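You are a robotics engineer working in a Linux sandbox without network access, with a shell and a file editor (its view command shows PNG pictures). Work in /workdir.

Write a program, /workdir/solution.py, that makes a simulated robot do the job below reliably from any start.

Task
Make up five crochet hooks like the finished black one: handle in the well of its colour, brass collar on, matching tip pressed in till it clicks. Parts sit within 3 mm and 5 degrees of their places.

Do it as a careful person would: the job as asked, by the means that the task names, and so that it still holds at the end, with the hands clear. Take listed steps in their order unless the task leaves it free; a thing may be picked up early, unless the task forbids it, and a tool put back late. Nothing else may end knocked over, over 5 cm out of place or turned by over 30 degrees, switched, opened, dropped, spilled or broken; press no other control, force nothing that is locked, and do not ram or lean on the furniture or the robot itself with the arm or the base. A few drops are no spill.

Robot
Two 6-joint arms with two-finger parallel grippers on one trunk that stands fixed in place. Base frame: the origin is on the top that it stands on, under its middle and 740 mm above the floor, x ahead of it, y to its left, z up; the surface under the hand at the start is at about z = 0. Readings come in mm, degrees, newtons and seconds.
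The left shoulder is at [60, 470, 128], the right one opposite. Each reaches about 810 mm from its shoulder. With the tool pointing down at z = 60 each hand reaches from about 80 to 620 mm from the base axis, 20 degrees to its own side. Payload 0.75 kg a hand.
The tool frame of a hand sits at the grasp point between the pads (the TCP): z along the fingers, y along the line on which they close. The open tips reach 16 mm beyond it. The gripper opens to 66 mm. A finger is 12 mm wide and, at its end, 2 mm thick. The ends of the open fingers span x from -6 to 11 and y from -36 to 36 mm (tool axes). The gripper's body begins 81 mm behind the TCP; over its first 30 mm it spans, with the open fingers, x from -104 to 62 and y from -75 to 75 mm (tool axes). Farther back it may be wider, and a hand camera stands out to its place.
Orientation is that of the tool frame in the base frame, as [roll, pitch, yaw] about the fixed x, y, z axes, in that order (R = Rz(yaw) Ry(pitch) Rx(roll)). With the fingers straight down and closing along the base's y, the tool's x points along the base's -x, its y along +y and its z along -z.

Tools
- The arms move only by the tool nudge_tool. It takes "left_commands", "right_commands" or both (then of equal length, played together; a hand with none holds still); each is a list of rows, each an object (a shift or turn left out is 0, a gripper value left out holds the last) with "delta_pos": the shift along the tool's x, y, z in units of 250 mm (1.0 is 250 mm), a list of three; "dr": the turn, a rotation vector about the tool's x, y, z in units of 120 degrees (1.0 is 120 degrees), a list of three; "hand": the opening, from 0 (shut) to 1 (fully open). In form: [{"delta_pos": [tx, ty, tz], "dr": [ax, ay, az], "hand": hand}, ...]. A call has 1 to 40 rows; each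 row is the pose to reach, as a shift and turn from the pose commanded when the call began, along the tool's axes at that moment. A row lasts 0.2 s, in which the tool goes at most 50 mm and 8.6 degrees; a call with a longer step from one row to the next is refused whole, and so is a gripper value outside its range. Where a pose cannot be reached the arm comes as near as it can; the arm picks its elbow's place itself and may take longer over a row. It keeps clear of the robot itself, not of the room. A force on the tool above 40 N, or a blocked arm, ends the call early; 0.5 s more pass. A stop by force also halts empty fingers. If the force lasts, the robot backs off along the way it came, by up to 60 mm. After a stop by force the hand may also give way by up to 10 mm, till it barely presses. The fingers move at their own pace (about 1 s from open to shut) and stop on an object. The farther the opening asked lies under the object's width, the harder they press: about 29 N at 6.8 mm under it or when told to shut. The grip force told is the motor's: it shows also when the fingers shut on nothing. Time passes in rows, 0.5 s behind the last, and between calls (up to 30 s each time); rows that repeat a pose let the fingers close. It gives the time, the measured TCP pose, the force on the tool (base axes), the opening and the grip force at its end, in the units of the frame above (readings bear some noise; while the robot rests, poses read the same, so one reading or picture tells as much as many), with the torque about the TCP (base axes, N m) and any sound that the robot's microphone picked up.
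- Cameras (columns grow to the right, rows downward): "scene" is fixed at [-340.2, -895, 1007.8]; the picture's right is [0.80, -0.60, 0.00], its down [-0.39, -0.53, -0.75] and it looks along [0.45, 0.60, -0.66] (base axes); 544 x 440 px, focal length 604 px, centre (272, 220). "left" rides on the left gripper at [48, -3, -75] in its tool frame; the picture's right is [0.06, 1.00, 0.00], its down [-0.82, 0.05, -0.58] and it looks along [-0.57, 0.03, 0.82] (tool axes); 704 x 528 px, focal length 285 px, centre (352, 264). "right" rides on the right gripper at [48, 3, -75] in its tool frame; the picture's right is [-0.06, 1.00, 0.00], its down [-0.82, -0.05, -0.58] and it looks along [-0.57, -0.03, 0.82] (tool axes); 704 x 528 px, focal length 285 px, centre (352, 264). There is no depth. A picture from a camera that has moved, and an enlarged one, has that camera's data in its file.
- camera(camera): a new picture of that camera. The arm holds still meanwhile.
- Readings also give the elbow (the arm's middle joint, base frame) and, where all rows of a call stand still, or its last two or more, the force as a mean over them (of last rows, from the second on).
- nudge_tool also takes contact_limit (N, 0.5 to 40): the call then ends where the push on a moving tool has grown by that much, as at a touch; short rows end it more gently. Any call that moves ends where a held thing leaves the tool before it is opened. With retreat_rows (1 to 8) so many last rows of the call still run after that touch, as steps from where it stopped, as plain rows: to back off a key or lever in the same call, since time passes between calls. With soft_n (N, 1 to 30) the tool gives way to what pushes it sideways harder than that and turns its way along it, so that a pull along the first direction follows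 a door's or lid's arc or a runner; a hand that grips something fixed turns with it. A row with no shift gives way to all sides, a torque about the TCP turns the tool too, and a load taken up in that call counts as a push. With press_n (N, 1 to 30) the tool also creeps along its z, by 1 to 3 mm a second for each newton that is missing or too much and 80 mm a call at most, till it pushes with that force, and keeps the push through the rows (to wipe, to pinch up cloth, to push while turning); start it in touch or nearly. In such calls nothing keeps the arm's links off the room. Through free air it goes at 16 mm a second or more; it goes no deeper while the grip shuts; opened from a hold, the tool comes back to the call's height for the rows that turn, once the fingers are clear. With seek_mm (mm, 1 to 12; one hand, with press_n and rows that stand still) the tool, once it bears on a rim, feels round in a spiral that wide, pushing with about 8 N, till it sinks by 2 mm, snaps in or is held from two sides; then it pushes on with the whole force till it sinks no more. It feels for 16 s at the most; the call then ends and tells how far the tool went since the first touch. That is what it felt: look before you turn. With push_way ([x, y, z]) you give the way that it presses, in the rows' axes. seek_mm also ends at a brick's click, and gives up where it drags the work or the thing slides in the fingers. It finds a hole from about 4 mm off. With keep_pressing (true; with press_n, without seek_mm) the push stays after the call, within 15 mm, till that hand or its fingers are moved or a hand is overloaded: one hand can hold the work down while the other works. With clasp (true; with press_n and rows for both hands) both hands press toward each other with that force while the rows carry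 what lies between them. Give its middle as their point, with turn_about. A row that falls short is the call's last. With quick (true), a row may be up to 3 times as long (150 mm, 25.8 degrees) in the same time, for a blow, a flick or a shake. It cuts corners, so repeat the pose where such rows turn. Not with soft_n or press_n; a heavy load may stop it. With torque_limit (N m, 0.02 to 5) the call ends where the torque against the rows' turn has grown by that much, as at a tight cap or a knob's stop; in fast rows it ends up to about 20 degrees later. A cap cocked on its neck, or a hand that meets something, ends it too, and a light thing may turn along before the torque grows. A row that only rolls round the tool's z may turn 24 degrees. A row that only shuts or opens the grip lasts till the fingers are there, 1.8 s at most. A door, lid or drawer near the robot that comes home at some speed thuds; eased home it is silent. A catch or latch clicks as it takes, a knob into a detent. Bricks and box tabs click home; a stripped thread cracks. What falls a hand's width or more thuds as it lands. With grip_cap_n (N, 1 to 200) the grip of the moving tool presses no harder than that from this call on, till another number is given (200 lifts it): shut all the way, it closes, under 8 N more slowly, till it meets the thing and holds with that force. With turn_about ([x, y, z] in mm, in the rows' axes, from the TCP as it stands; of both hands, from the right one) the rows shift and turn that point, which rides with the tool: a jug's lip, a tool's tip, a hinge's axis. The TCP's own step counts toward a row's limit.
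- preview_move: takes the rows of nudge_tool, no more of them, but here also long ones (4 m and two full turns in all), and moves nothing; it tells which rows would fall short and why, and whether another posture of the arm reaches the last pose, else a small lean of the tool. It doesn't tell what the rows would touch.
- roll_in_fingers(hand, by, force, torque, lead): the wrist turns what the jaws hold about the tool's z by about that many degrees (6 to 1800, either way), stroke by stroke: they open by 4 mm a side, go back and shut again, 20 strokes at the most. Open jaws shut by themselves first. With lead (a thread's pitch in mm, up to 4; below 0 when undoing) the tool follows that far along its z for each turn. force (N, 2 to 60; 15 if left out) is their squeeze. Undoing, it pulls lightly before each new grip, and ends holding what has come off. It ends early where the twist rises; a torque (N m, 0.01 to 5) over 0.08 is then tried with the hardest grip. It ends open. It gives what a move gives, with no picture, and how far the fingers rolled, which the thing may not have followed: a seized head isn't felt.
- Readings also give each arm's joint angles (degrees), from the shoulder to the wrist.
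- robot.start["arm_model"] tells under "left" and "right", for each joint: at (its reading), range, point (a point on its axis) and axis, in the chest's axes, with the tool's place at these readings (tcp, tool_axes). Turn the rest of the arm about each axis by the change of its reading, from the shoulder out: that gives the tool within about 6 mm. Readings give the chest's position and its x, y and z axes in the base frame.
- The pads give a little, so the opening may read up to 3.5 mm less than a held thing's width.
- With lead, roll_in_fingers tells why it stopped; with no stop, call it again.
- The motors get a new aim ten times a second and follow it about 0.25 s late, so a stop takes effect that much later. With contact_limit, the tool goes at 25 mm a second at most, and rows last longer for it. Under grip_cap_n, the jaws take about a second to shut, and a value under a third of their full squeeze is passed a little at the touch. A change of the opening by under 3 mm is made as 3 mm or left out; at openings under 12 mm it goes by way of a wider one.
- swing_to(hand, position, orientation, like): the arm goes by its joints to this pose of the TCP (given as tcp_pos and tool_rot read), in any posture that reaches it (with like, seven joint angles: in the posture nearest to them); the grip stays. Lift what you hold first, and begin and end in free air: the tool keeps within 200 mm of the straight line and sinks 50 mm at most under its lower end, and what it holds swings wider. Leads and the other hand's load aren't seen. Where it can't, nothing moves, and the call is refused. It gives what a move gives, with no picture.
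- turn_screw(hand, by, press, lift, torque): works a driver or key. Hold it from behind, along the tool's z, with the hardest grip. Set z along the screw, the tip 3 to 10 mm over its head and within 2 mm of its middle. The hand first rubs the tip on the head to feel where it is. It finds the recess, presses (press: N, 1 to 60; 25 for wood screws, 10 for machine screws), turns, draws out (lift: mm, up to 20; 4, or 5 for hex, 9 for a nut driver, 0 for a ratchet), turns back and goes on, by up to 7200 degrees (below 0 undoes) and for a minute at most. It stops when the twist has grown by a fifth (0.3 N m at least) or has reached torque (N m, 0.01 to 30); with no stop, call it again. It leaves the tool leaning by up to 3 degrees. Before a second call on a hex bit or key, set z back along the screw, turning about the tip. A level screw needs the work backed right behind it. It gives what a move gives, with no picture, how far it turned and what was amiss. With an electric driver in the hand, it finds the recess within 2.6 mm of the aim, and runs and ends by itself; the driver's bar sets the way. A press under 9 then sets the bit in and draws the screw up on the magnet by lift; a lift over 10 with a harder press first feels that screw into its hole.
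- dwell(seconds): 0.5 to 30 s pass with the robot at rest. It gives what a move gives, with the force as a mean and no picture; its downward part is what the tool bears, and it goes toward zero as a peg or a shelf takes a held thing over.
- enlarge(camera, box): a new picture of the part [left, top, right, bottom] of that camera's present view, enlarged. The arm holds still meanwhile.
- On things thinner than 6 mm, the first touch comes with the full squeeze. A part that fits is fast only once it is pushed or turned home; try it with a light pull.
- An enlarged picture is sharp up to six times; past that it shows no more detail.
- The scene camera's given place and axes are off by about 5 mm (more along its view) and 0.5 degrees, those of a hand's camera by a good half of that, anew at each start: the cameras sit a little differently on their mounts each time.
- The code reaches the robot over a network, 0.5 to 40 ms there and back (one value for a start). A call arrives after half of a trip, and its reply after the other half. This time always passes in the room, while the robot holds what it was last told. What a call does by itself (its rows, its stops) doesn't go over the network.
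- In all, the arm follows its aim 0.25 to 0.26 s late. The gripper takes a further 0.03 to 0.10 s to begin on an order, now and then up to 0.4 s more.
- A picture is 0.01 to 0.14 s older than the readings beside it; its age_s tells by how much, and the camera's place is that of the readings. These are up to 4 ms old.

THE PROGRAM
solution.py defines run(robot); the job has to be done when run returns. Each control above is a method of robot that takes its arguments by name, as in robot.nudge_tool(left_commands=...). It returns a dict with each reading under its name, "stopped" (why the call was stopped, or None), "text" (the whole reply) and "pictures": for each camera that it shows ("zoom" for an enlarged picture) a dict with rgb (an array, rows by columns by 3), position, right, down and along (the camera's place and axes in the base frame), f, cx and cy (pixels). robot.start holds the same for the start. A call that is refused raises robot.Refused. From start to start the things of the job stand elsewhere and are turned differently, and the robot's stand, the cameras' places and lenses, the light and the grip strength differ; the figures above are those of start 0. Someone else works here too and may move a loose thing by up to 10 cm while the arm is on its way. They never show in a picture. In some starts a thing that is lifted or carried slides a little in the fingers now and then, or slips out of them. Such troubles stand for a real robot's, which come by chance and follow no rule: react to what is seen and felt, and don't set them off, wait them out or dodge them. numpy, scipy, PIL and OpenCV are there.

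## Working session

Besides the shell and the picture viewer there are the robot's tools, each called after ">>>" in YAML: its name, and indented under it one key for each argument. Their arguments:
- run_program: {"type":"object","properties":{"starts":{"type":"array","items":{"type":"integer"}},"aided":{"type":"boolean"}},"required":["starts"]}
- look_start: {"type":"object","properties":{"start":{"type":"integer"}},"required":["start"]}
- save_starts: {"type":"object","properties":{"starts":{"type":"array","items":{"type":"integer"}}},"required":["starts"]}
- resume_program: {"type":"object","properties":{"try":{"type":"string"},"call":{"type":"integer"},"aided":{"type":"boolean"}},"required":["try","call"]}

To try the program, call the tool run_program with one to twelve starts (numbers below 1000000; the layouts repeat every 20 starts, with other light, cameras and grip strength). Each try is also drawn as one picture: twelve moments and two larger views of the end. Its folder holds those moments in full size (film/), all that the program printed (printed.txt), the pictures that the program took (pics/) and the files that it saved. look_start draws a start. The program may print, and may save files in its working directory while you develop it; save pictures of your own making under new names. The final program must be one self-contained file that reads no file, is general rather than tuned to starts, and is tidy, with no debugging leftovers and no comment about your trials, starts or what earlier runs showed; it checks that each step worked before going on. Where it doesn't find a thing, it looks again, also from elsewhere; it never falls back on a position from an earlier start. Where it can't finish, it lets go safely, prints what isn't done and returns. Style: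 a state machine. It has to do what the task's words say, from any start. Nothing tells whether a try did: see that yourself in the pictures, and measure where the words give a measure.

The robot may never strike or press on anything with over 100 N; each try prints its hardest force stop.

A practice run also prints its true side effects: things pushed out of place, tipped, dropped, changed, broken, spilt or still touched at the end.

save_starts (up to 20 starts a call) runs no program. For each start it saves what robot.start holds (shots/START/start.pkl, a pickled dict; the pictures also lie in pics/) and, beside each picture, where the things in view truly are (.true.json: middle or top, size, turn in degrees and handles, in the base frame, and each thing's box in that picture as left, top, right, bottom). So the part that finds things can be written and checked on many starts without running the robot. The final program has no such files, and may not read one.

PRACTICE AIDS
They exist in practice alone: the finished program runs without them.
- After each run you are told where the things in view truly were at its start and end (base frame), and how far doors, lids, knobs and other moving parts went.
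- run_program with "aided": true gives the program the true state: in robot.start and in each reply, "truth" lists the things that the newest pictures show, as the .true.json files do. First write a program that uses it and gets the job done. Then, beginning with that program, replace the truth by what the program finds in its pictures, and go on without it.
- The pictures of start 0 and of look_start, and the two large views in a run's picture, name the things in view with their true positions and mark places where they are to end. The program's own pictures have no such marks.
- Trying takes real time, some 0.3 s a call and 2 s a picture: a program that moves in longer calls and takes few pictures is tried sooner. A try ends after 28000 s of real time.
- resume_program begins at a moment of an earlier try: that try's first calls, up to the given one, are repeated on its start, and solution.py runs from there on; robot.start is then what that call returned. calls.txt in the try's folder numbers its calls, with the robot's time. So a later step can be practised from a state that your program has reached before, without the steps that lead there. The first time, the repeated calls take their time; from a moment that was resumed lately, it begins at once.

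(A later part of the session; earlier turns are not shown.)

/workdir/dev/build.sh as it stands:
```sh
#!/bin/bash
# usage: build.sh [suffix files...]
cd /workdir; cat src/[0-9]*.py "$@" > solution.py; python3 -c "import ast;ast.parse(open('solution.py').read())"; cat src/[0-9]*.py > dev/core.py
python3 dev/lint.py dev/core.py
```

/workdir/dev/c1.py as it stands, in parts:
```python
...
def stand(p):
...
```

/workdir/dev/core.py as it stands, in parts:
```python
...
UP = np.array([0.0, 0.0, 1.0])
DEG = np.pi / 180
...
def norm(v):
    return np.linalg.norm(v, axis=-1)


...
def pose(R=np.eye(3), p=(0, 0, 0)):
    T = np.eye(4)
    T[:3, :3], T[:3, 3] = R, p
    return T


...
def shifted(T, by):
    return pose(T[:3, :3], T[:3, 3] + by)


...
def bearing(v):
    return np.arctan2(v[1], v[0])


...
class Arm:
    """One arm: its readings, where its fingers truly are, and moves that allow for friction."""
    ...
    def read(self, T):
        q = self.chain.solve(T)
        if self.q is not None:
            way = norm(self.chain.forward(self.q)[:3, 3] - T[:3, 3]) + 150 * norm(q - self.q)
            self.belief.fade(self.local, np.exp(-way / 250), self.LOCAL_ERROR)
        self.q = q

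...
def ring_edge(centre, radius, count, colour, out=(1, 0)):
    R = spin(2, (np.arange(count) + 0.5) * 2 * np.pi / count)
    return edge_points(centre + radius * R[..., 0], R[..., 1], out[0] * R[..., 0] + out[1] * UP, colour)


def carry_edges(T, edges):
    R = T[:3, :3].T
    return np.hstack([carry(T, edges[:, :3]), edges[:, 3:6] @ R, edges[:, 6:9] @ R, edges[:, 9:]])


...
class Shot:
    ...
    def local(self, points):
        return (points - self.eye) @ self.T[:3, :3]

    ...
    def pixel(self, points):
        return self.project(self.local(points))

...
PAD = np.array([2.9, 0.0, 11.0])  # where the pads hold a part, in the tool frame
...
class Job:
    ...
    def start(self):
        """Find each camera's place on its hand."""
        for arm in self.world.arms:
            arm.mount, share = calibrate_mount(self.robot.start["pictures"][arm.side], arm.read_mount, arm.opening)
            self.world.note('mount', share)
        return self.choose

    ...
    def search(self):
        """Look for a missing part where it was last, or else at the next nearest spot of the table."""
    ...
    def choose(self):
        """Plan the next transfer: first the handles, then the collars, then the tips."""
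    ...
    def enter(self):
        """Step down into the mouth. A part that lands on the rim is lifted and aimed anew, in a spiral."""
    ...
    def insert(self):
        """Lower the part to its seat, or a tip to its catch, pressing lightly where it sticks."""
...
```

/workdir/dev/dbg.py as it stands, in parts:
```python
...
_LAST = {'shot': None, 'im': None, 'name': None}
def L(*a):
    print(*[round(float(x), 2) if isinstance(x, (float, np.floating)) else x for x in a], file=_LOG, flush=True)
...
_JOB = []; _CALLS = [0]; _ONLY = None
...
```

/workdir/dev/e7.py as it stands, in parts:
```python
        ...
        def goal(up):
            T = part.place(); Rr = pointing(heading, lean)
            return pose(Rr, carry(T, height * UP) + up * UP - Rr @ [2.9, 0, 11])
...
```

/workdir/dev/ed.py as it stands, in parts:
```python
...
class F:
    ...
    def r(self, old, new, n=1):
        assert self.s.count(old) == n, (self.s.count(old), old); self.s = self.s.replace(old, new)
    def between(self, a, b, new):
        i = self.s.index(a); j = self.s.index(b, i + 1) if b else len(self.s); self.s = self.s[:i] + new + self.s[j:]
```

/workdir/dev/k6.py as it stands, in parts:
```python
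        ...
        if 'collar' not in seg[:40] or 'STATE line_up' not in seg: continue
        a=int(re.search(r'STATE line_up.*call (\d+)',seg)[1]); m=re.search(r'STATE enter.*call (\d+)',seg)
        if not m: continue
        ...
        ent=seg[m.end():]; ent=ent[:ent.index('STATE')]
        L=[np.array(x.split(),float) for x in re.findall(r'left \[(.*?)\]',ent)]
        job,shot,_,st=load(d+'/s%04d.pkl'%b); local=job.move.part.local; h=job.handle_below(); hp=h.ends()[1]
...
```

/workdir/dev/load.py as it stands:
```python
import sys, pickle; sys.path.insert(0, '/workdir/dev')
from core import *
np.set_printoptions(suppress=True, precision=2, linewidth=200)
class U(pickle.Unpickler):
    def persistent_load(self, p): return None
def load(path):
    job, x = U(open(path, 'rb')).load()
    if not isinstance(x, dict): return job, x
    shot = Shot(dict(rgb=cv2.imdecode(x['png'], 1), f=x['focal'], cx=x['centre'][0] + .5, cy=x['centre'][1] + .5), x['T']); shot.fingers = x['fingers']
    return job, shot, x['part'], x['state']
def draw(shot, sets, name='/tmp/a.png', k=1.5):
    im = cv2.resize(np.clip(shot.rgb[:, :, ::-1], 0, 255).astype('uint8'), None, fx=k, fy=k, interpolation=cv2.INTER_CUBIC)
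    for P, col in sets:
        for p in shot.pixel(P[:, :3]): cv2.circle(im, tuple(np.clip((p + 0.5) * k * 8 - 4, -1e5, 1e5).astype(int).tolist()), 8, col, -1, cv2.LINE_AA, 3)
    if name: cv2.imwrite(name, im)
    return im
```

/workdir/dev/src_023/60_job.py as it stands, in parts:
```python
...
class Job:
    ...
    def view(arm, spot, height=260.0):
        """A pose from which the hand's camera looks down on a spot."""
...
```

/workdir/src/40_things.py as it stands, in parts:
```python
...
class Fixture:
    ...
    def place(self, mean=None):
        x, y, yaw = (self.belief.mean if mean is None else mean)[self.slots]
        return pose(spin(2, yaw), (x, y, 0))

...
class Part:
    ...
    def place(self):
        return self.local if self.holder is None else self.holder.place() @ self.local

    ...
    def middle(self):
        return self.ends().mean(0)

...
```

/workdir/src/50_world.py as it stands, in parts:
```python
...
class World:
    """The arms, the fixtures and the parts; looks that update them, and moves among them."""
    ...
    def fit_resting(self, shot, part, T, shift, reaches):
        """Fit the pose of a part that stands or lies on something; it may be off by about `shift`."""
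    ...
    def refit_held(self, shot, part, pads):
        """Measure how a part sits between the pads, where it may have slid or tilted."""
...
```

View /tmp/a.png

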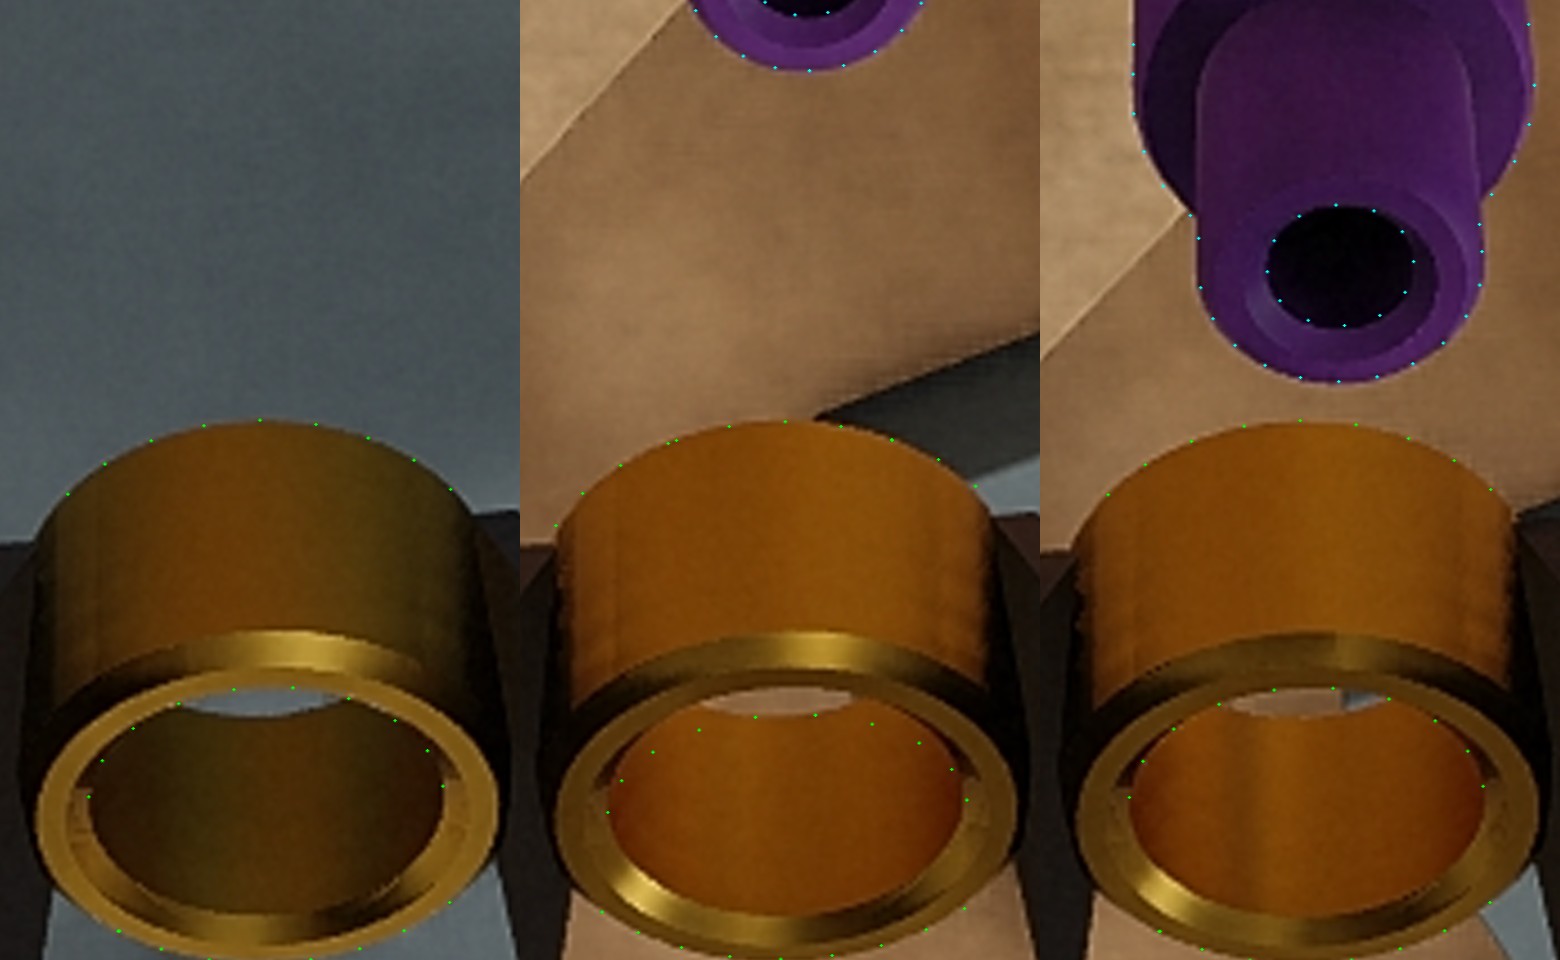

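```bash
cd /workdir/dev; cat > y1.py <<'E'
from load import *
import sys,re,glob,os
for d in sorted(sum([glob.glob('/workdir/runs/%s_start*'%r) for r in sys.argv[1:]],[])):
    tr=dict(pickle.load(open(d+'/truth.pkl','rb')))
    log=open(d+'/log.txt').read(); row=[]
    for seg in log.split('STATE approach')[1:]:
        if ' tip' not in seg[:40] or 'STATE press' not in seg: continue
        a=int(re.findall(r'STATE insert.*call (\d+)',seg)[-1]); b=int(re.search(r'STATE choose.*call (\d+)',seg)[1])
        job,_=load(d+'/j%04d.pkl'%a); p=job.move.part; g=bearing(job.world.stand.place()[:3,0])/DEG
        w=lambda x:(x+180)%360-180
        e=w(bearing(p.place()[:3,0])/DEG-g)
        t=[x['yaw'] for x in tr[b] if x['name']=='hook tip' and norm(np.array(x['centre'][:2])-p.middle()[:2])<15]
        s=[x['yaw'] for x in tr[b] if x['name']=='hook stand']
        row.append('%s est%+.1f end%+.1f'%(p.colour[0],e,w(t[0]-g)) if t else '?')
    print(d[-4:],'stand est-true %.1f'%w(g-s[0]),' | '.join(row))
E
python3 y1.py 026 027
```

```text
1001 stand est-true 0.6 p est+1.5 end+0.4 | b est-0.1 end-0.7 | g est-0.1 end+1.3 | y est-0.0 end-0.7 | r est-0.2 end-1.6
1002 stand est-true -0.7 p est+0.3 end+0.9 | b est-0.1 end+0.8 | g est+0.1 end+1.0 | y est+0.7 end+1.9 | r est+0.1 end+1.7
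1003 stand est-true 0.2 p est+0.0 end-0.4 | b est+0.5 end+0.7 | g est+0.4 end+0.6 | y est-0.0 end-0.3 | r est-0.0 end-1.2
1004 stand est-true 0.6 p est+0.5 end+0.4 | b est-0.1 end+0.4 | g est+0.0 end+1.4 | y est-0.3 end-3.6 | r est-0.9 end-2.6
1006 stand est-true 0.8 p est-0.2 end-0.9 | b est+0.4 end-1.8 | g est-0.5 end-0.8 | y est+0.0 end+0.2 | r est+0.3 end+0.2
1007 stand est-true 0.0 p est+0.5 end-0.0 | b est+0.1 end-1.1 | g est+0.1 end-0.1 | y est+0.7 end-1.1 | r est+0.0 end-0.0
1017 stand est-true 0.5 p est-0.2 end-1.5 | b est+0.3 end+1.5 | g est+0.6 end-0.5 | y est-0.6 end-1.6 | r est+0.2 end-0.5
1009 stand est-true -1.0 p est+0.8 end+6.9 | b est+0.2 end-1.2 | g est+0.5 end+1.9 | y est+0.1 end-1.1 | r est-1.7 end-2.0
1010 stand est-true -1.1 p est-0.5 end+1.0 | b est+0.1 end+1.0 | g est-0.0 end+1.0 | y est+0.8 end+2.1 | r est-0.0 end+0.1
1012 stand est-true -0.7 p est+0.0 end+0.9 | b est+0.6 end+1.7 | g est+0.5 end+2.7 | y est-0.5 end+3.7 | r est-0.5 end+0.7
1014 stand est-true 0.9 p est-0.4 end+0.2 | b est-0.5 end-1.0 | g est-0.4 end-1.0 | y est-0.5 end-0.9 | r est-0.5 end-1.9
1015 stand est-true 0.1 p est+0.6 end+0.9 | b est-0.0 end-0.1 | g est+0.7 end-1.2 | y est+0.3 end-2.1 | r est-0.5 end-4.1
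```

```bash
cd /workdir/dev; python3 k7.py 026_start1004 yellow red; python3 k7.py 027_start1012 yellow green; python3 k7.py 027_start1015 red yellow;  sed -n '775,816p' ../runs/027_start1009/log.txt | cut -c1-200
```

```text
 ('right', 'yellow tip') call 655
      672 turn,score,rival,eye ['1.5', '17.69', '6.44', '-60.37'] true-est 0.2 tilt 0 dz 0.4
   STATE carry ('right', 'yellow tip') call 672
      676 turn,score,rival,eye ['-1.5', '16.64', '7.93', '-60.96'] true-est -2.8 tilt 1 dz -2.1
      679 turn,score,rival,eye ['-1.5', '16.13', '6.69', '-60.97'] true-est -3.2 tilt 1 dz -0.5
   STATE enter ('right', 'yellow tip') call 681
   STATE release ('right', 'yellow tip') call 693
      end [-13.0] -9.431804646217282
 ('right', 'red tip') call 698
      715 turn,score,rival,eye ['1.5', '15.84', '7.44', '-61.07'] true-est -0.3 tilt 0 dz -0.5
   STATE carry ('right', 'red tip') call 715
      719 turn,score,rival,eye ['3.0', '15.41', '7.85', '-61.4'] true-est -0.6 tilt 1 dz 0.3
      722 turn,score,rival,eye ['0.0', '16.42', '7.75', '-62.47'] true-est -1.7 tilt 1 dz 0.0
   STATE enter ('right', 'red tip') call 724
   STATE release ('right', 'red tip') call 735
      end [-12.0] -9.444574158657879
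 ('right', 'green tip') call 468
      483 turn,score,rival,eye ['1.5', '13.89', '7.7', '-45.5'] true-est 1.7 tilt 1 dz -1.3
   STATE carry ('right', 'green tip') call 483
      487 turn,score,rival,eye ['1.5', '13.72', '8.42', '-45.77'] true-est 1.9 tilt 2 dz -0.5
      491 turn,score,rival,eye ['-3.0', '14.07', '9.9', '-45.86'] true-est 1.6 tilt 1 dz 0.3
   STATE enter ('right', 'green tip') call 493
   STATE release ('right', 'green tip') call 501
      end [-93.0] -95.7407579607804
 ('right', 'yellow tip') call 506
      521 turn,score,rival,eye ['-1.5', '14.43', '7.63', '-28.4'] true-est 1.1 tilt 1 dz -0.5
   STATE carry ('right', 'yellow tip') call 521
      525 turn,score,rival,eye ['1.5', '10.94', '6.02', '-28.65'] true-est 1.3 tilt 1 dz -0.1
      528 turn,score,rival,eye ['-1.5', '10.03', '6.59', '-28.72'] true-est 1.8 tilt 1 dz -0.9
   STATE enter ('right', 'yellow tip') call 530
   STATE release ('right', 'yellow tip') call 541
      end [-92.0] -95.67999457057174
 ('right', 'yellow tip') call 541
      558 turn,score,rival,eye ['0.0', '17.13', '5.34', '-62.39'] true-est -0.5 tilt 0 dz -0.5
   STATE carry ('right', 'yellow tip') call 558
      562 turn,score,rival,eye ['1.5', '16.22', '6.73', '-62.73'] true-est -1.2 tilt 1 dz 0.3
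      566 turn,score,rival,eye ['-1.5', '17.12', '6.55', '-62.75'] true-est -0.8 tilt 1 dz 0.5
   STATE enter ('right', 'yellow tip') call 571
   STATE release ('right', 'yellow tip') call 585
      end [0.0] 2.143667488328489
 ('right', 'red tip') call 590
      605 turn,score,rival,eye ['0.0', '14.23', '7.21', '-62.34'] true-est -0.8 tilt 0 dz 0.1
   STATE carry ('right', 'red tip') call 605
      609 turn,score,rival,eye ['0.0', '13.5', '7.0', '-62.76'] true-est -1.0 tilt 1 dz 0.3
      612 turn,score,rival,eye ['0.0', '15.11', '8.05', '-63.17'] true-est -1.1 tilt 1 dz 0.3
   STATE enter ('right', 'red tip') call 614
   STATE enter ('right', 'red tip') call 623
   STATE release ('right', 'red tip') call 638
      end [-2.0] 2.123398645402006
   notch purple tip 3.0 13.2 4.93 -27.86
   held purple tip [ 1.46  0.17 10.44] [ 0.02 -0.   -1.  ]
   fit v0438.jpg purple handle share 1.0 26 bias 0.05 [-0.2   0.47  0.06] [-0.22 -0.02  0.  ]
    mv r t 626.6 n 9 at [ 228.84 -206.67  159.05] lag [-0.05  0.17 -0.15  0.07  0.12 -0.25] F [1.9 2.8 5.5] w 8.5 25.2   
   fix right stand False 0.96 0.55 [ 274.34 -151.72   -2.42]
   fix right tip board False 1.0 0.16 [ 310.25 -469.81    1.57]
   STATE enter ('right', 'purple tip') call 440
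    mv r t 628.1 n 4 at [ 228.95 -207.    154.25] lag [-0.02 -0.05  0.08  0.   -0.05  0.42] F [0.6 0.5 6.4] w 8.5 25.3   
   left [ 0.01  0.21 13.33] enter 0 [-0.51 -0.75]
    mv r t 629.4 n 4 at [ 229.11 -206.52  150.49] lag [-0.11  0.02  0.14  0.18 -0.2  -0.22] F [-0.5  0.1  4.7] w 8.5 24.4   
   left [-0.14  0.44  9.58] enter 0 [-0.06 -0.4 ]
    mv r t 630.6 n 3 at [ 229.2  -206.63  148.25] lag [-0.1  -0.23  0.18  0.13 -0.19 -0.21] F [-1.4 -3.6  4.3] w 8.5 24.9   
   left [-0.17  0.06  7.34] enter 0 [ 0.13 -0.02]
   STATE insert ('right', 'purple tip') call 443
    mv r t 631.9 n 4 at [ 229.09 -206.74  147.46] lag [-0.13 -0.36  0.16  0.18 -0.12 -0.25] F [-1.4 -4.   6.1] w 8.5 24.9   
   left [-0.39 -0.16  6.57] 3 [0.29 0.14]
    mv r t 633.2 n 4 at [ 228.9  -206.96  145.72] lag [-0.09 -0.25  0.17  0.13 -0.02 -0.19] F [-3.8 -6.2  3.5] w 8.5 25.3   
   left [-0.71 -0.63  4.83] 0 [0.47 0.52]
   STATE press ('right', 'purple tip') call 445
    mv r t 634.6 n 4 at [ 228.61 -206.66  145.24] lag [-0.   -0.52 -0.16  0.12  0.08 -0.11] F [ 0.1  0.3 10.3] w 8.5 25.0   
   pressed 8 [-1.04 -0.42  4.36] [0.53 0.65] []
    mv r t 635.9 n 4 at [ 228.89 -206.46  143.94] lag [-0.03 -0.78 -0.33  0.13 -0.11 -0.15] F [ 0.1  1.5 16.1] w 8.5 25.2   
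   pressed 12 [-0.76 -0.22  3.06] [0.54 0.65] []
    mv r t 637.2 n 4 at [ 228.79 -206.56  143.26] lag [-0.01 -1.   -0.51  0.12 -0.06 -0.13] F [ 0.7  0.1 16. ] w 8.5 25.4   
   pressed 15 [-0.9  -0.41  2.38] [0.6  0.77] []
    mv r t 638.6 n 4 at [ 228.47 -207.38  141.1 ] lag [-0.07 -1.09 -0.5   0.16 -0.07 -0.2 ] F [ 1.2  0.9 18.1] w 8.5 25.6   
   pressed 18 [-1.38 -1.42  0.24] [0.82 1.06] []
    mv r t 639.9 n 4 at [ 229.13 -206.48  137.52] lag [-0.11 -0.92 -0.6   0.22  0.33 -0.19] F [ 0.3  0.7 18.3] w 8.5 24.8   
   pressed 21 [-0.83 -0.63 -3.33] [0.99 1.21] []
    mv r t 641.2 n 4 at [ 228.31 -207.21  130.75] lag [-0.   -0.9  -0.27  0.14 -0.06 -0.11] F [-0.4  1.  15.7] w 8.5 25.1   ['heard: snap']
   pressed 24 [ -1.91  -1.87 -10.07] [1.37 1.96] ['heard: snap']
   STATE release ('right', 'purple tip') call 451
    mv r t 642.1 n 2 at [ 228.3  -207.01  130.93] lag [-0.04  0.62  0.12  0.1   0.1   0.01] F [-1.4  0.6  2.6] w 8.5 24.2   
    mv r t 643.7 n 4 at [ 229.37 -207.52  131.03] lag [-0.26  0.65  0.08  0.1   0.13 -0.1 ] F [ 0.  -0.4  2. ] w 23.7 0.1   
    mv r t 646.8 n 13 at [ 228.57 -207.11  198.39] lag [-0.08  1.82  0.88  0.05 -0.3  -0.  ] F [ 1.1  0.6 -7.5] w 23.7 0.1   
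   STATE check ('right', 'purple tip') call 454
   fix right stand False 0.95 0.21 [ 274.3  -151.67   -2.42]
   fix right tip board False 1.0 0.23 [ 310.26 -469.82    1.57]
   fit v0456.jpg purple tip share 0.92 24 bias -0.08 [ 0.04 -1.03 -0.11] [-1.12 -0.22 -0.  ]
   STATE choose ('right', 'purple tip') call 456
   plan right blue tip blue 0.37 [-0.  0. -1.]
   STATE approach ('right', 'blue tip') call 456
```

```bash
cd /workdir/dev; cat ed.py; cat sum.py; cat > drop.py <<'E'

# ---- dev: make parts fall
_DROP = {}
_send1 = Arm.send
def _dropping(self, aims, opening=None, **o):
    job = _JOB[0]; part = self.held
    if not _DROP:
        rng = np.random.RandomState(int(abs(sum(job.robot.start['left_tcp_pos']) * 10 + job.robot.start['pictures']['scene']['rgb'].sum())) % 100000)
        for kind in _KINDS: _DROP[kind] = dict(n=rng.randint(0, 3), phase=rng.choice(_PHASES), share=rng.uniform(0.15, 0.9), aside=rng.normal(0, 4, 2), seen=[])
    d = part and _DROP.get(part.kind)
    if d and part not in d['seen']: d['seen'].append(part)
    if d and len(d['seen']) == d['n'] + 1 and _LAST.get('state') == d['phase'] and len(aims) > 4:
        d['n'] = -5
        k = len(aims) - 2 if d['phase'] == 'take' else max(1, int(d['share'] * len(aims)))
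        _send1(self, aims[:k], None)
        if d['phase'] == 'take': _send1(self, [shifted(self.aim, [*d['aside'], 0])] * 2)
        _send1(self, [self.aim] * 4, self.opening + 8)
        _send1(self, [self.aim] * 4, 0)
        L('   DROPPED', part, d['phase'], part.middle(), self.opening)
        print('DROPPED', part, d['phase'], part.middle().round())
        return False
    return _send1(self, aims, opening, **o)
Arm.send = _dropping
_KINDS = ('handle', 'collar', 'tip')
_PHASES = ('take', 'take', 'carry')
E
```

```text
"""Checked edits: from ed import *; with F('60') as f: f.r(old, new); f.between(start, end, new)"""
import glob
class F:
    def __init__(self, key): self.p = key if '/' in key else glob.glob('/workdir/src/%s*' % key)[0]
    def __enter__(self): self.s = open(self.p).read(); return self
    def __exit__(self, t, *a):
        if t is None: open(self.p, 'w').write(self.s)
    def r(self, old, new, n=1):
        assert self.s.count(old) == n, (self.s.count(old), old); self.s = self.s.replace(old, new)
    def between(self, a, b, new):
        i = self.s.index(a); j = self.s.index(b, i + 1) if b else len(self.s); self.s = self.s[:i] + new + self.s[j:]
import sys,re,glob
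import numpy as np
# one line per start: transfers with entering tries; s = snap, ! = thud; {..} = in-hand change before contact
for d in sorted(glob.glob('/workdir/runs/%s_start*' % sys.argv[1])):
    out=[]; cur=None; st=None
    for l in open(d+'/log.txt'):
        m=re.search(r"STATE (\w+) (?:\('(\w)\w+', '(\w)\w+ (\w)\w+'\)|None) call (\d+)",l)
        if m:
            st=m[1]
            if st=='approach': cur=[m[2]+':'+m[3]+m[4].upper(),0,'']; out.append(cur); held=None
            if st=='search': out.append(['?',1,''])
            if cur and st=='enter': cur[1]+=1
        elif cur and "heard: snap" in l and 's' not in cur[2]: cur[2]+='s'
        elif cur and "heard: thud" in l and '!' not in cur[2]: cur[2]+='!'
        elif 'TROUBLE' in l: out.append(['<'+l.split('TROUBLE')[1].strip()[:70]+'>',1,''])
        elif cur and l.strip().startswith('held'):
            a=[np.array(x.split(),float) for x in re.findall(r'\[(.*?)\]',l)]
            if cur[1]==0 and np.abs(a[0]-(np.array([2.9,0,10.5]) if held is None else held)).max()>(4 if held is None else 2): cur[2]+='{%.0f,%.0f}'%(a[0][0],a[0][2])
            held=a[0]
        elif cur and l.strip().startswith('notch'):
            v=list(map(float,l.split()[3:]))
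            if v[1]<=max(5,1.3*v[2]): cur[2]+='~'
            elif abs(v[0])>5: cur[2]+='{%.0fdeg}'%v[0]
    print(d.split('_')[-1],' '.join(a+('x%d'%b if b!=1 else '')+c for a,b,c in out))
```

```bash
cd /workdir/dev; cat > c6.py <<'E'
from load import *
import sys,glob,re
ims=[]
for spec in sys.argv[1:]:
    run,n=spec.split(':'); d='/workdir/runs/'+run
    log=open(d+'/log.txt').read()
    calls=[int(c) for c in re.findall(r'fit v(\d+).jpg brass collar[^\n]*\n\s+held',log)]
    job, shot, part, st = load(d+'/s%04d.pkl' % calls[int(n)])
    w=job.world; part=job.move.part
    w.refit_held(shot,part,part.holder.place()@pose(p=PAD)); T=part.place()
    k=5
    R=[(11.2,8.93),(12,8.15),(12,7.2),(11.2,6.4),(0.8,6.4),(0,8.15),(0.8,8.93)]
    im=draw(shot,[(carry_edges(T,ring_edge(z*UP,r,30,'brass')),(0,255,0) if z>5 else (255,255,0)) for z,r in R],None,k=k)
    u=(shot.pixel(part.middle())*k).astype(int)
    im=np.pad(im,((700,700),(400,400),(0,0)))
    ims.append(im[u[1]+700-330:u[1]+700+320,u[0]+400-300:u[0]+400+300]); print(spec,calls[int(n)],part.local[:3,2])
cv2.imwrite('/tmp/a.png',np.vstack([np.hstack(ims[:3]),np.hstack(ims[3:])]))
E
python3 c6.py 026_start1001:5 026_start1007:5 026_start1003:2 026_start1006:8 027_start1010:4 027_start1012:5
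```

```text
026_start1001:5 271 [ 0.02 -0.   -1.  ]
026_start1007:5 333 [-0.01  0.01 -1.  ]
026_start1003:2 341 [-0.01  0.01 -1.  ]
026_start1006:8 355 [-0.   -0.01 -1.  ]
027_start1010:4 274 [ 0.01  0.   -1.  ]
027_start1012:5 265 [ 0.02 -0.01 -1.  ]
```

View /tmp/a.png

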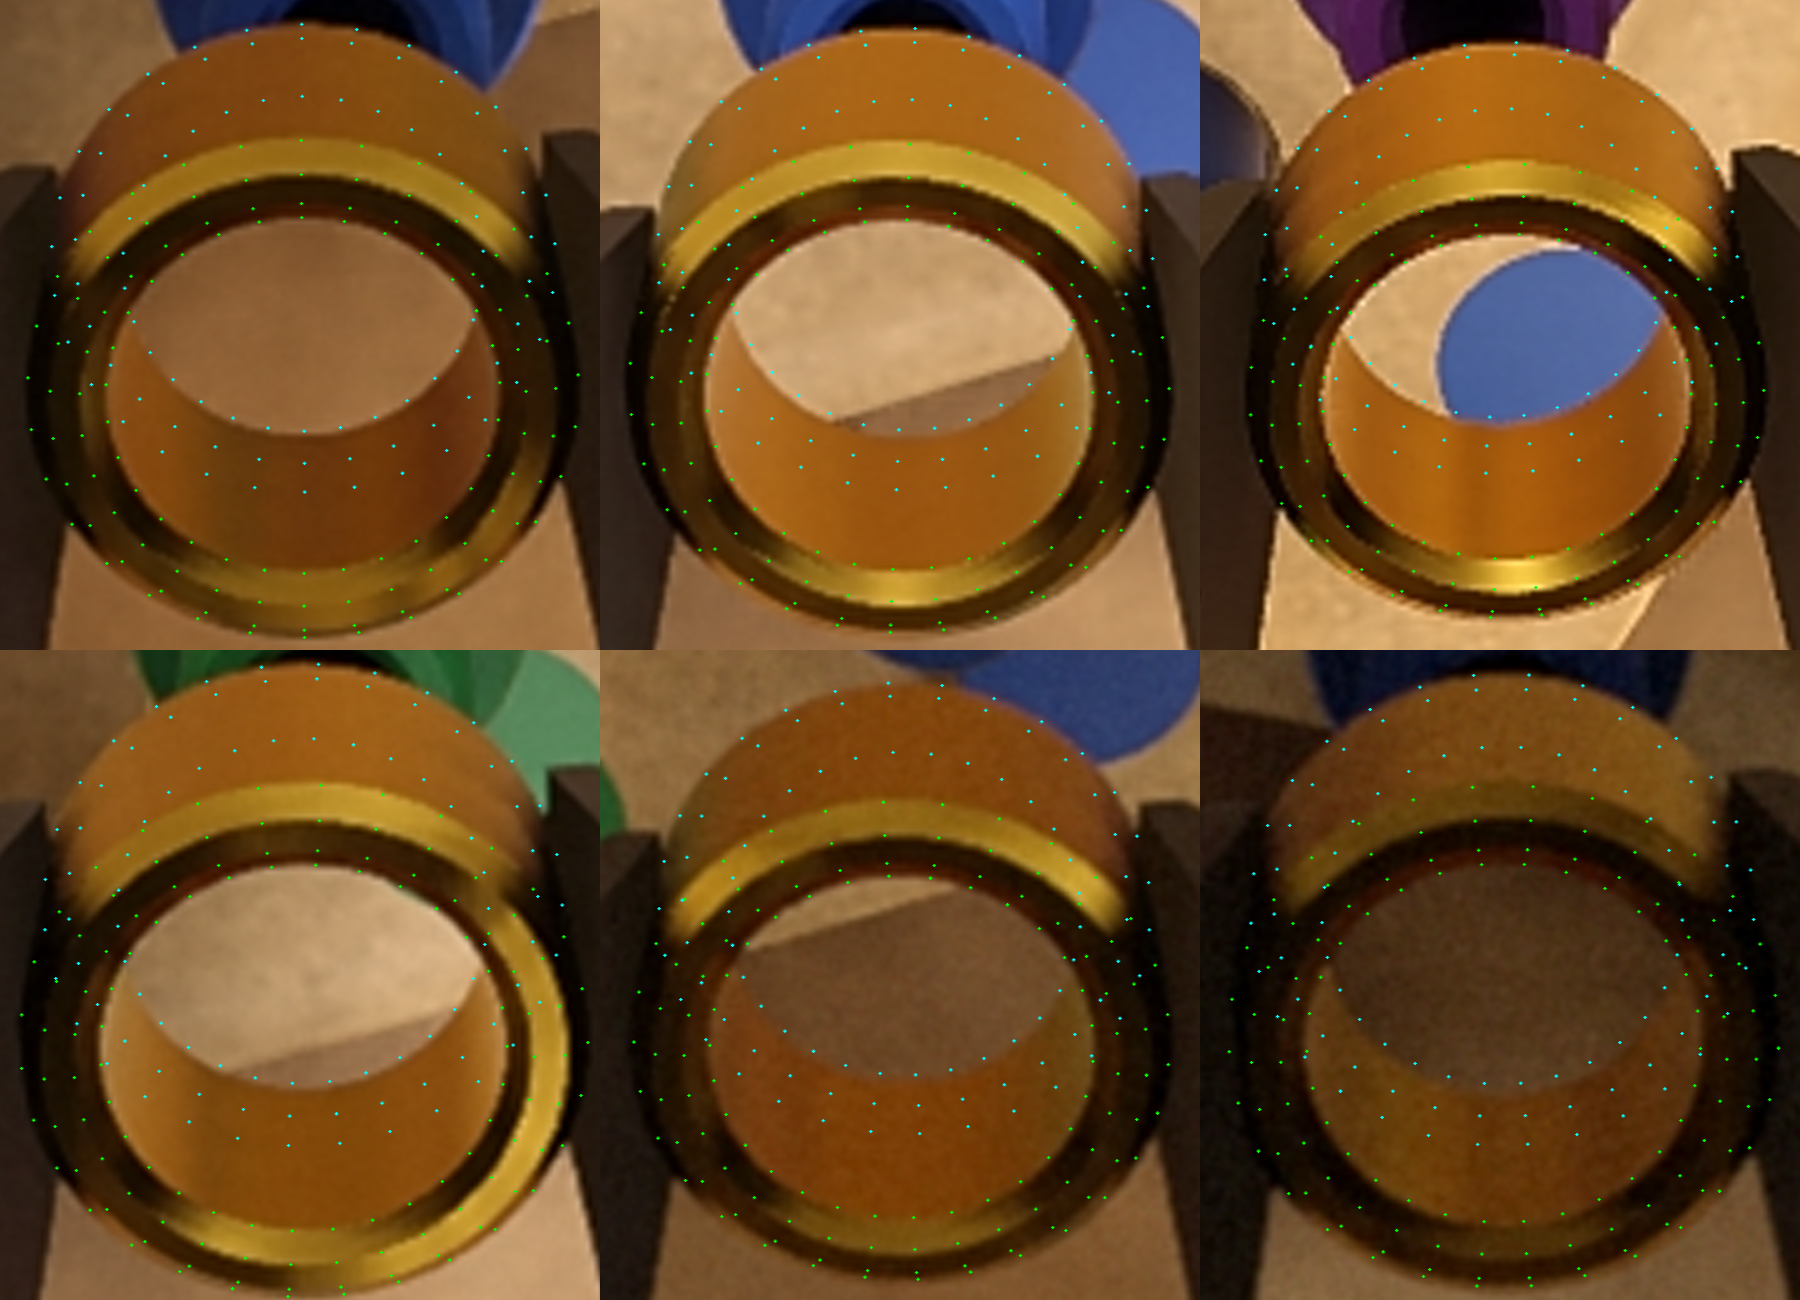

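```bash
cd /workdir/dev; cat > c7.py <<'E'
from load import *
import sys,re,glob,os
rows=[];cons=[];errs=[];weak=0
for d in sorted(glob.glob('/workdir/runs/02[67]_start*')):
    tr=dict(pickle.load(open(d+'/truth.pkl','rb')))
    log=open(d+'/log.txt').read(); st=[]
    for seg in log.split('STATE approach')[1:]:
        if 'collar' not in seg[:40] or 'STATE enter' not in seg: continue
        m=re.search(r'STATE enter.*call (\d+)',seg); b=int(m[1])
        ent=seg[m.end():]; ent=ent[:ent.index('STATE')]
        L=[np.array(x.split(),float) for x in re.findall(r'left \[(.*?)\]',ent)]
        calls=[int(c) for c in re.findall(r'fit v(\d+).jpg brass collar[^\n]*\n\s+held',seg[:m.start()])]
        old=load(d+'/s%04d.pkl'%b)[0].move.part.local; first=None; P=[]
        for c in calls:
            job,shot,_,_=load(d+'/s%04d.pkl'%c); p=job.move.part; arm=job.move.arm
            if first is not None: p.local=first
            fits=[]; World.note=lambda self,k,*a: fits.append(a[4].mean()) if k=='fit' else None
            job.world.refit_held(shot,p,arm.place()@pose(p=PAD)); first=p.local; weak+=len(fits)>1
            P.append(np.r_[p.local[:3,3],p.local[0,2]/DEG])
            t=[x for x in tr[c] if 'collar' in x['name'] and norm(np.array(x['centre'])-p.middle())<12]
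        if len(P)>2: cons.append(np.abs(np.diff(P,axis=0)).max(0))
        if 10.5<L[-1][2] and job.move.goal.colour: st.append(L[-1][2]+(arm.place()[:3,:3]@(p.local[:3,3]-old[:3,3]))[2])
    print(d[-4:],np.array(st)); rows+=st
cons=np.array(cons)
print('stall',np.mean(rows),np.std(rows),len(rows),'change median',np.median(cons,0),'90%',np.percentile(cons,90,axis=0),'max',cons.max(0),'weak',weak)
E
python3 c7.py
python3 - <<'E'
from ed import *
with F('30') as f:
    f.r('"light": (0.2, 0.4, 0.5)}','"light": (0.2, 0.4, 0.5), "any": (0, 0, 0)}')
    f.between('        tone = np.einsum("nkc,nc->nk", np.log(rgb + 12)','        sharpness =','''        tone = np.log(rgb + 12)
        step = np.nan_to_num(tone[:, :-8] + tone[:, 1:-7] + tone[:, 2:-6] - tone[:, 8:] - tone[:, 7:-1] - tone[:, 6:-2]) / 3
        contrast = np.where(edges[:, 9:].any(1)[:, None], np.einsum("nkc,nc->nk", step, edges[:, 9:]), 0.7 * norm(step))
''')
with F('40') as f:
    f.r('''        elif from_above:
''','''        elif from_above and self.holder is not None and hasattr(self.holder, "chain"):
            mouth, floor = (ring_edge(z * UP, 6.4, 20, "any", (-1, 0)) for z in (11.2, 0.8))
            through = floor[:, :2] + (view[:2] - floor[:, :2]) * 10.4 / (view[2] - 0.8)
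            edges = np.vstack([edges, mouth, floor[norm(through) < 5.8]])
        elif from_above:
''')
E
./build.sh dev/dbg.py; python3 c7.py
```

```text
1001 [11.88 12.04 12.3  11.97 11.91 11.39]
1002 [11.94 11.26 10.85 11.34]
1003 [12.11]
1004 [11.39 11.36]
1006 [12.04]
1007 [10.75]
1017 [11.73]
1009 []
1010 [11.5]
1012 [11.07]
1014 [11.01 10.75]
1015 []
stall 11.529499999999999 0.4720855325044393 20 change median [0.14 0.03 0.33 0.29] 90% [0.29 0.08 0.83 0.52] max [ 4.34  0.19  7.19 21.91] weak 14
1001 [11.86 11.97 12.27 11.98 11.88 11.47]
1002 [12.04 11.53 11.33 11.71]
1003 [12.02]
1004 [11.88 11.63]
1006 [11.97]
1007 [11.39]
1017 [11.76]
1009 []
1010 [11.83]
1012 [11.04]
1014 [11.02 10.98]
1015 []
stall 11.67784671414205 0.3595960652074683 20 change median [0.09 0.02 0.14 0.14] 90% [0.15 0.04 0.33 0.35] max [0.27 0.05 2.25 1.07] weak 1
```

```bash
cd /workdir/dev; cat > c8.py <<'E'
from load import *
import sys,re,glob,os
S=[];E=[]
for d in sorted(glob.glob('/workdir/runs/02[67]_start*')):
    tr=dict(pickle.load(open(d+'/truth.pkl','rb')))
    log=open(d+'/log.txt').read()
    for seg in log.split('STATE approach')[1:]:
        if 'collar' not in seg[:40]: continue
        a=seg.split('STATE take')[0]; b=seg.split('STATE check')[1] if 'STATE check' in seg else ''
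        calls=[int(c) for c in re.findall(r'fit v(\d+).jpg brass collar',a)][:3]+[int(c) for c in re.findall(r'fit v(\d+).jpg brass collar',b)][:1]
        if len(calls)<4: continue
        s=[];e=[]
        for c in calls:
            job,shot,_,_=load(d+'/s%04d.pkl'%c); p=job.move.part
            T,share,count=job.world.fit_resting(shot,p,p.place(),3.0,(16, 10, 6, 4, 3) if shot.focal > 400 else (8, 5, 3, 2, 2))
            s.append(share); e.append(T[:2,3])
        S.append(s); E.append(norm(e[2]-e[1]))
S=np.array(S); print('mean',S.mean(0),'min',S.min(0),'10%',np.percentile(S,10,axis=0),'step',np.median(E),np.max(E))
E
python3 c8.py
python3 - <<'E'
from ed import *
with F('40') as f:
    f.r('''        elif from_above and self.holder is not None and hasattr(self.holder, "chain"):
''','''        elif from_above and norm(view) < 135:
''')
E
./build.sh dev/dbg.py; python3 c8.py
```

```text
mean [0.92 0.91 0.87 0.83] min [0.74 0.74 0.74 0.54] 10% [0.85 0.84 0.8  0.67] step 0.1957274100769931 0.39435043992083846
mean [0.92 0.92 0.89 0.83] min [0.74 0.78 0.77 0.57] 10% [0.85 0.87 0.84 0.66] step 0.18853439459490481 0.40670721239438345
```

```bash
cd /workdir/dev; ./build.sh dev/dbg.py dev/drop.py; rm -rf ../runs/023* ../runs/024* ../runs/025*; df -h /workdir | tail -1; du -sh ../runs
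```

```text
/dev/vda        252G  5.5G   76G   7% /
3.8G	../runs
```

>>> run_program:
  starts: [2000,2001,2002]
  aided: true

```text
start 2000: the program ran to its end; ended at 1037 s after 734 calls; force stops 0; side effects: none; picture: runs/028_start2000/film.png
truly, at the start (base frame, mm): hook stand middle [258.0, -5.0, 20.0], turned -11.0 degrees; hook handle middle [363.0, 209.0, 57.0], turned -99.0 degrees; brass collar middle [261.0, -327.0, 25.0], turned -82.0 degrees; hook handle middle [279.0, 254.0, 57.0], turned -99.0 degrees; brass collar middle [267.0, -374.0, 25.0], turned -82.0 degrees; hook handle middle [260.0, 135.0, 57.0], turned -99.0 degrees; brass collar middle [274.0, -422.0, 25.0], turned -82.0 degrees; hook handle middle [353.0, 150.0, 57.0], turned -99.0 degrees; brass collar middle [281.0, -469.0, 25.0], turned -82.0 degrees; hook handle middle [270.0, 194.0, 57.0], turned -99.0 degrees; brass collar middle [288.0, -517.0, 25.0], turned -82.0 degrees; hook tip middle [339.0, -413.0, 46.0], turned -82.0 degrees; hook tip middle [398.0, -440.0, 46.0], turned -82.0 degrees; hook tip middle [348.0, -482.0, 46.0], turned -82.0 degrees; hook tip middle [329.0, -344.0, 46.0], turned -82.0 degrees; hook tip middle [388.0, -370.0, 46.0], turned -82.0 degrees
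truly, at the end (base frame, mm): hook stand middle [258.0, -5.0, 20.0], turned -11.0 degrees; hook handle middle [142.0, 30.0, 62.0], turned -172.0 degrees; brass collar middle [189.0, 20.0, 107.0], turned -35.0 degrees; hook handle middle [189.0, 21.0, 62.0], turned -141.0 degrees; brass collar middle [143.0, 30.0, 107.0], turned -54.0 degrees; hook handle middle [237.0, 12.0, 62.0], turned 18.0 degrees; brass collar middle [237.0, 11.0, 107.0], turned -26.0 degrees; hook handle middle [284.0, 2.0, 62.0], turned -144.0 degrees; brass collar middle [284.0, 2.0, 107.0], turned -18.0 degrees; hook handle middle [331.0, -7.0, 62.0], turned -113.0 degrees; brass collar middle [331.0, -8.0, 107.0], turned -37.0 degrees; hook tip middle [142.0, 31.0, 140.0], turned -10.0 degrees; hook tip middle [189.0, 21.0, 140.0], turned -9.0 degrees; hook tip middle [237.0, 12.0, 140.0], turned -10.0 degrees; hook tip middle [284.0, 2.0, 140.0], turned -12.0 degrees; hook tip middle [331.0, -7.0, 140.0], turned -2.0 degrees
DROPPED green handle take [269. 135.  89.]
take: could not lift the green handle
DROPPED brass collar carry [ 283. -520.  113.]
carry: the arm was stopped on its way
DROPPED purple tip take [ 391. -372.   76.]
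take: could not lift the purple tip

start 2001: the program ran to its end; ended at 2245 s after 1690 calls; force stops 0; side effects: none; picture: runs/028_start2001/film.png
truly, at the start (base frame, mm): hook stand middle [309.0, -131.0, 20.0], turned 23.0 degrees; hook handle middle [329.0, 197.0, 57.0], turned -98.0 degrees; brass collar middle [213.0, -324.0, 25.0], turned -85.0 degrees; hook handle middle [244.0, 239.0, 57.0], turned -98.0 degrees; brass collar middle [217.0, -371.0, 25.0], turned -85.0 degrees; hook handle middle [228.0, 120.0, 57.0], turned -98.0 degrees; brass collar middle [221.0, -419.0, 25.0], turned -85.0 degrees; hook handle middle [321.0, 137.0, 57.0], turned -98.0 degrees; brass collar middle [225.0, -467.0, 25.0], turned -85.0 degrees; hook handle middle [236.0, 179.0, 57.0], turned -98.0 degrees; brass collar middle [228.0, -515.0, 25.0], turned -85.0 degrees; hook tip middle [285.0, -414.0, 46.0], turned -85.0 degrees; hook tip middle [343.0, -445.0, 46.0], turned -85.0 degrees; hook tip middle [291.0, -484.0, 46.0], turned -85.0 degrees; hook tip middle [280.0, -344.0, 46.0], turned -85.0 degrees; hook tip middle [337.0, -375.0, 46.0], turned -85.0 degrees
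truly, at the end (base frame, mm): hook stand middle [309.0, -132.0, 20.0], turned 23.0 degrees; hook handle middle [194.0, -167.0, 62.0], turned -149.0 degrees; brass collar middle [239.0, -149.0, 107.0], turned -39.0 degrees; hook handle middle [238.0, -149.0, 62.0], turned -96.0 degrees; brass collar middle [225.0, -518.0, 25.0], turned -122.0 degrees; hook handle middle [373.0, 41.0, 9.0], turned -115.0 degrees; brass collar middle [223.0, -468.0, 25.0], turned -107.0 degrees; hook handle middle [326.0, -112.0, 62.0], turned -141.0 degrees; brass collar middle [370.0, -92.0, 107.0], turned -30.0 degrees; hook handle middle [370.0, -92.0, 62.0], turned -62.0 degrees; brass collar middle [326.0, -112.0, 107.0], turned 31.0 degrees; hook tip middle [281.0, -416.0, 46.0], turned -85.0 degrees; hook tip middle [339.0, -446.0, 46.0], turned -85.0 degrees; hook tip middle [288.0, -486.0, 46.0], turned -84.0 degrees; hook tip middle [326.0, -111.0, 140.0], turned 22.0 degrees; hook tip middle [370.0, -92.0, 140.0], turned 22.0 degrees
DROPPED green handle carry [290. -56. 123.]
carry: the arm was stopped on its way
DROPPED brass collar take [ 236. -504.   54.]
take: could not lift the brass collar
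check: the brass collar is not in its place
cannot find the brass collar
enter: the brass collar does not go in
enter: the brass collar does not go in
enter: the brass collar does not go in
enter: the brass collar does not go in
enter: the brass collar does not go in
enter: the brass collar does not go in
enter: the brass collar does not go in
enter: the brass collar does not go in
enter: the brass collar does not go in
enter: the brass collar does not go in
DROPPED blue tip take [ 282. -342.   77.]
take: could not lift the blue tip
line_up: the blue tip has moved in the fingers
not done: the collar of the red hook
not done: the tip of the red hook
not done: the collar of the yellow hook
not done: the tip of the yellow hook
not done: the handle of the green hook
not done: the collar of the green hook
not done: the tip of the green hook

start 2002: the program ran to its end; ended at 2229 s after 1600 calls; force stops 0; side effects: none; picture: runs/028_start2002/film.png
truly, at the start (base frame, mm): hook stand middle [254.0, -142.0, 20.0], turned 149.0 degrees; hook handle middle [375.0, 227.0, 57.0], turned -84.0 degrees; brass collar middle [268.0, -318.0, 25.0], turned -99.0 degrees; hook handle middle [282.0, 247.0, 57.0], turned -84.0 degrees; brass collar middle [261.0, -366.0, 25.0], turned -99.0 degrees; hook handle middle [295.0, 128.0, 57.0], turned -84.0 degrees; brass collar middle [253.0, -413.0, 25.0], turned -99.0 degrees; hook handle middle [381.0, 167.0, 57.0], turned -84.0 degrees; brass collar middle [245.0, -460.0, 25.0], turned -99.0 degrees; hook handle middle [289.0, 188.0, 57.0], turned -84.0 degrees; brass collar middle [238.0, -508.0, 25.0], turned -99.0 degrees; hook tip middle [317.0, -424.0, 46.0], turned -99.0 degrees; hook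 tip middle [366.0, -467.0, 46.0], turned -99.0 degrees; hook tip middle [306.0, -493.0, 46.0], turned -99.0 degrees; hook tip middle [328.0, -354.0, 46.0], turned -99.0 degrees; hook tip middle [377.0, -398.0, 46.0], turned -99.0 degrees
truly, at the end (base frame, mm): hook stand middle [255.0, -142.0, 20.0], turned 149.0 degrees; hook handle middle [351.0, -214.0, 62.0], turned -92.0 degrees; brass collar middle [295.0, -266.0, 6.0], turned -73.0 degrees; hook handle middle [311.0, -189.0, 62.0], turned -160.0 degrees; brass collar middle [311.0, -189.0, 107.0], turned -61.0 degrees; hook handle middle [269.0, -164.0, 62.0], turned -63.0 degrees; brass collar middle [268.0, -164.0, 107.0], turned -63.0 degrees; hook handle middle [228.0, -139.0, 62.0], turned -111.0 degrees; brass collar middle [228.0, -140.0, 107.0], turned -43.0 degrees; hook handle middle [198.0, -103.0, 90.0], turned -176.0 degrees; brass collar middle [245.0, -461.0, 25.0], turned -72.0 degrees; hook tip middle [316.0, -424.0, 46.0], turned -99.0 degrees; hook tip middle [365.0, -467.0, 46.0], turned -99.0 degrees; hook tip middle [270.0, -164.0, 140.0], turned 149.0 degrees; hook tip middle [352.0, -278.0, 6.0], turned 91.0 degrees; hook tip middle [376.0, -398.0, 46.0], turned -99.0 degrees
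DROPPED purple handle carry [ 204. -106.  131.]
carry: the arm was stopped on its way
DROPPED brass collar take [ 254. -417.   56.]
take: could not lift the brass collar
check: the brass collar is not in its place
approach: the brass collar is not where it was
cannot find the brass collar
enter: the brass collar does not go in
enter: the brass collar does not go in
enter: the brass collar does not go in
line_up: the brass collar has moved in the fingers
enter: the brass collar does not go in
line_up: the brass collar has moved in the fingers
lay_down: had to lay the brass collar down
enter: the brass collar does not go in
enter: the brass collar does not go in
enter: the brass collar does not go in
enter: the brass collar does not go in
enter: the brass collar does not go in
DROPPED blue tip carry [ 327. -339.  145.]
carry: the arm was stopped on its way
not done: the collar of the red hook
not done: the tip of the red hook
not done: the collar of the yellow hook
not done: the tip of the yellow hook
not done: the tip of the blue hook
not done: the handle of the purple hook
not done: the collar of the purple hook
not done: the tip of the purple hook
```

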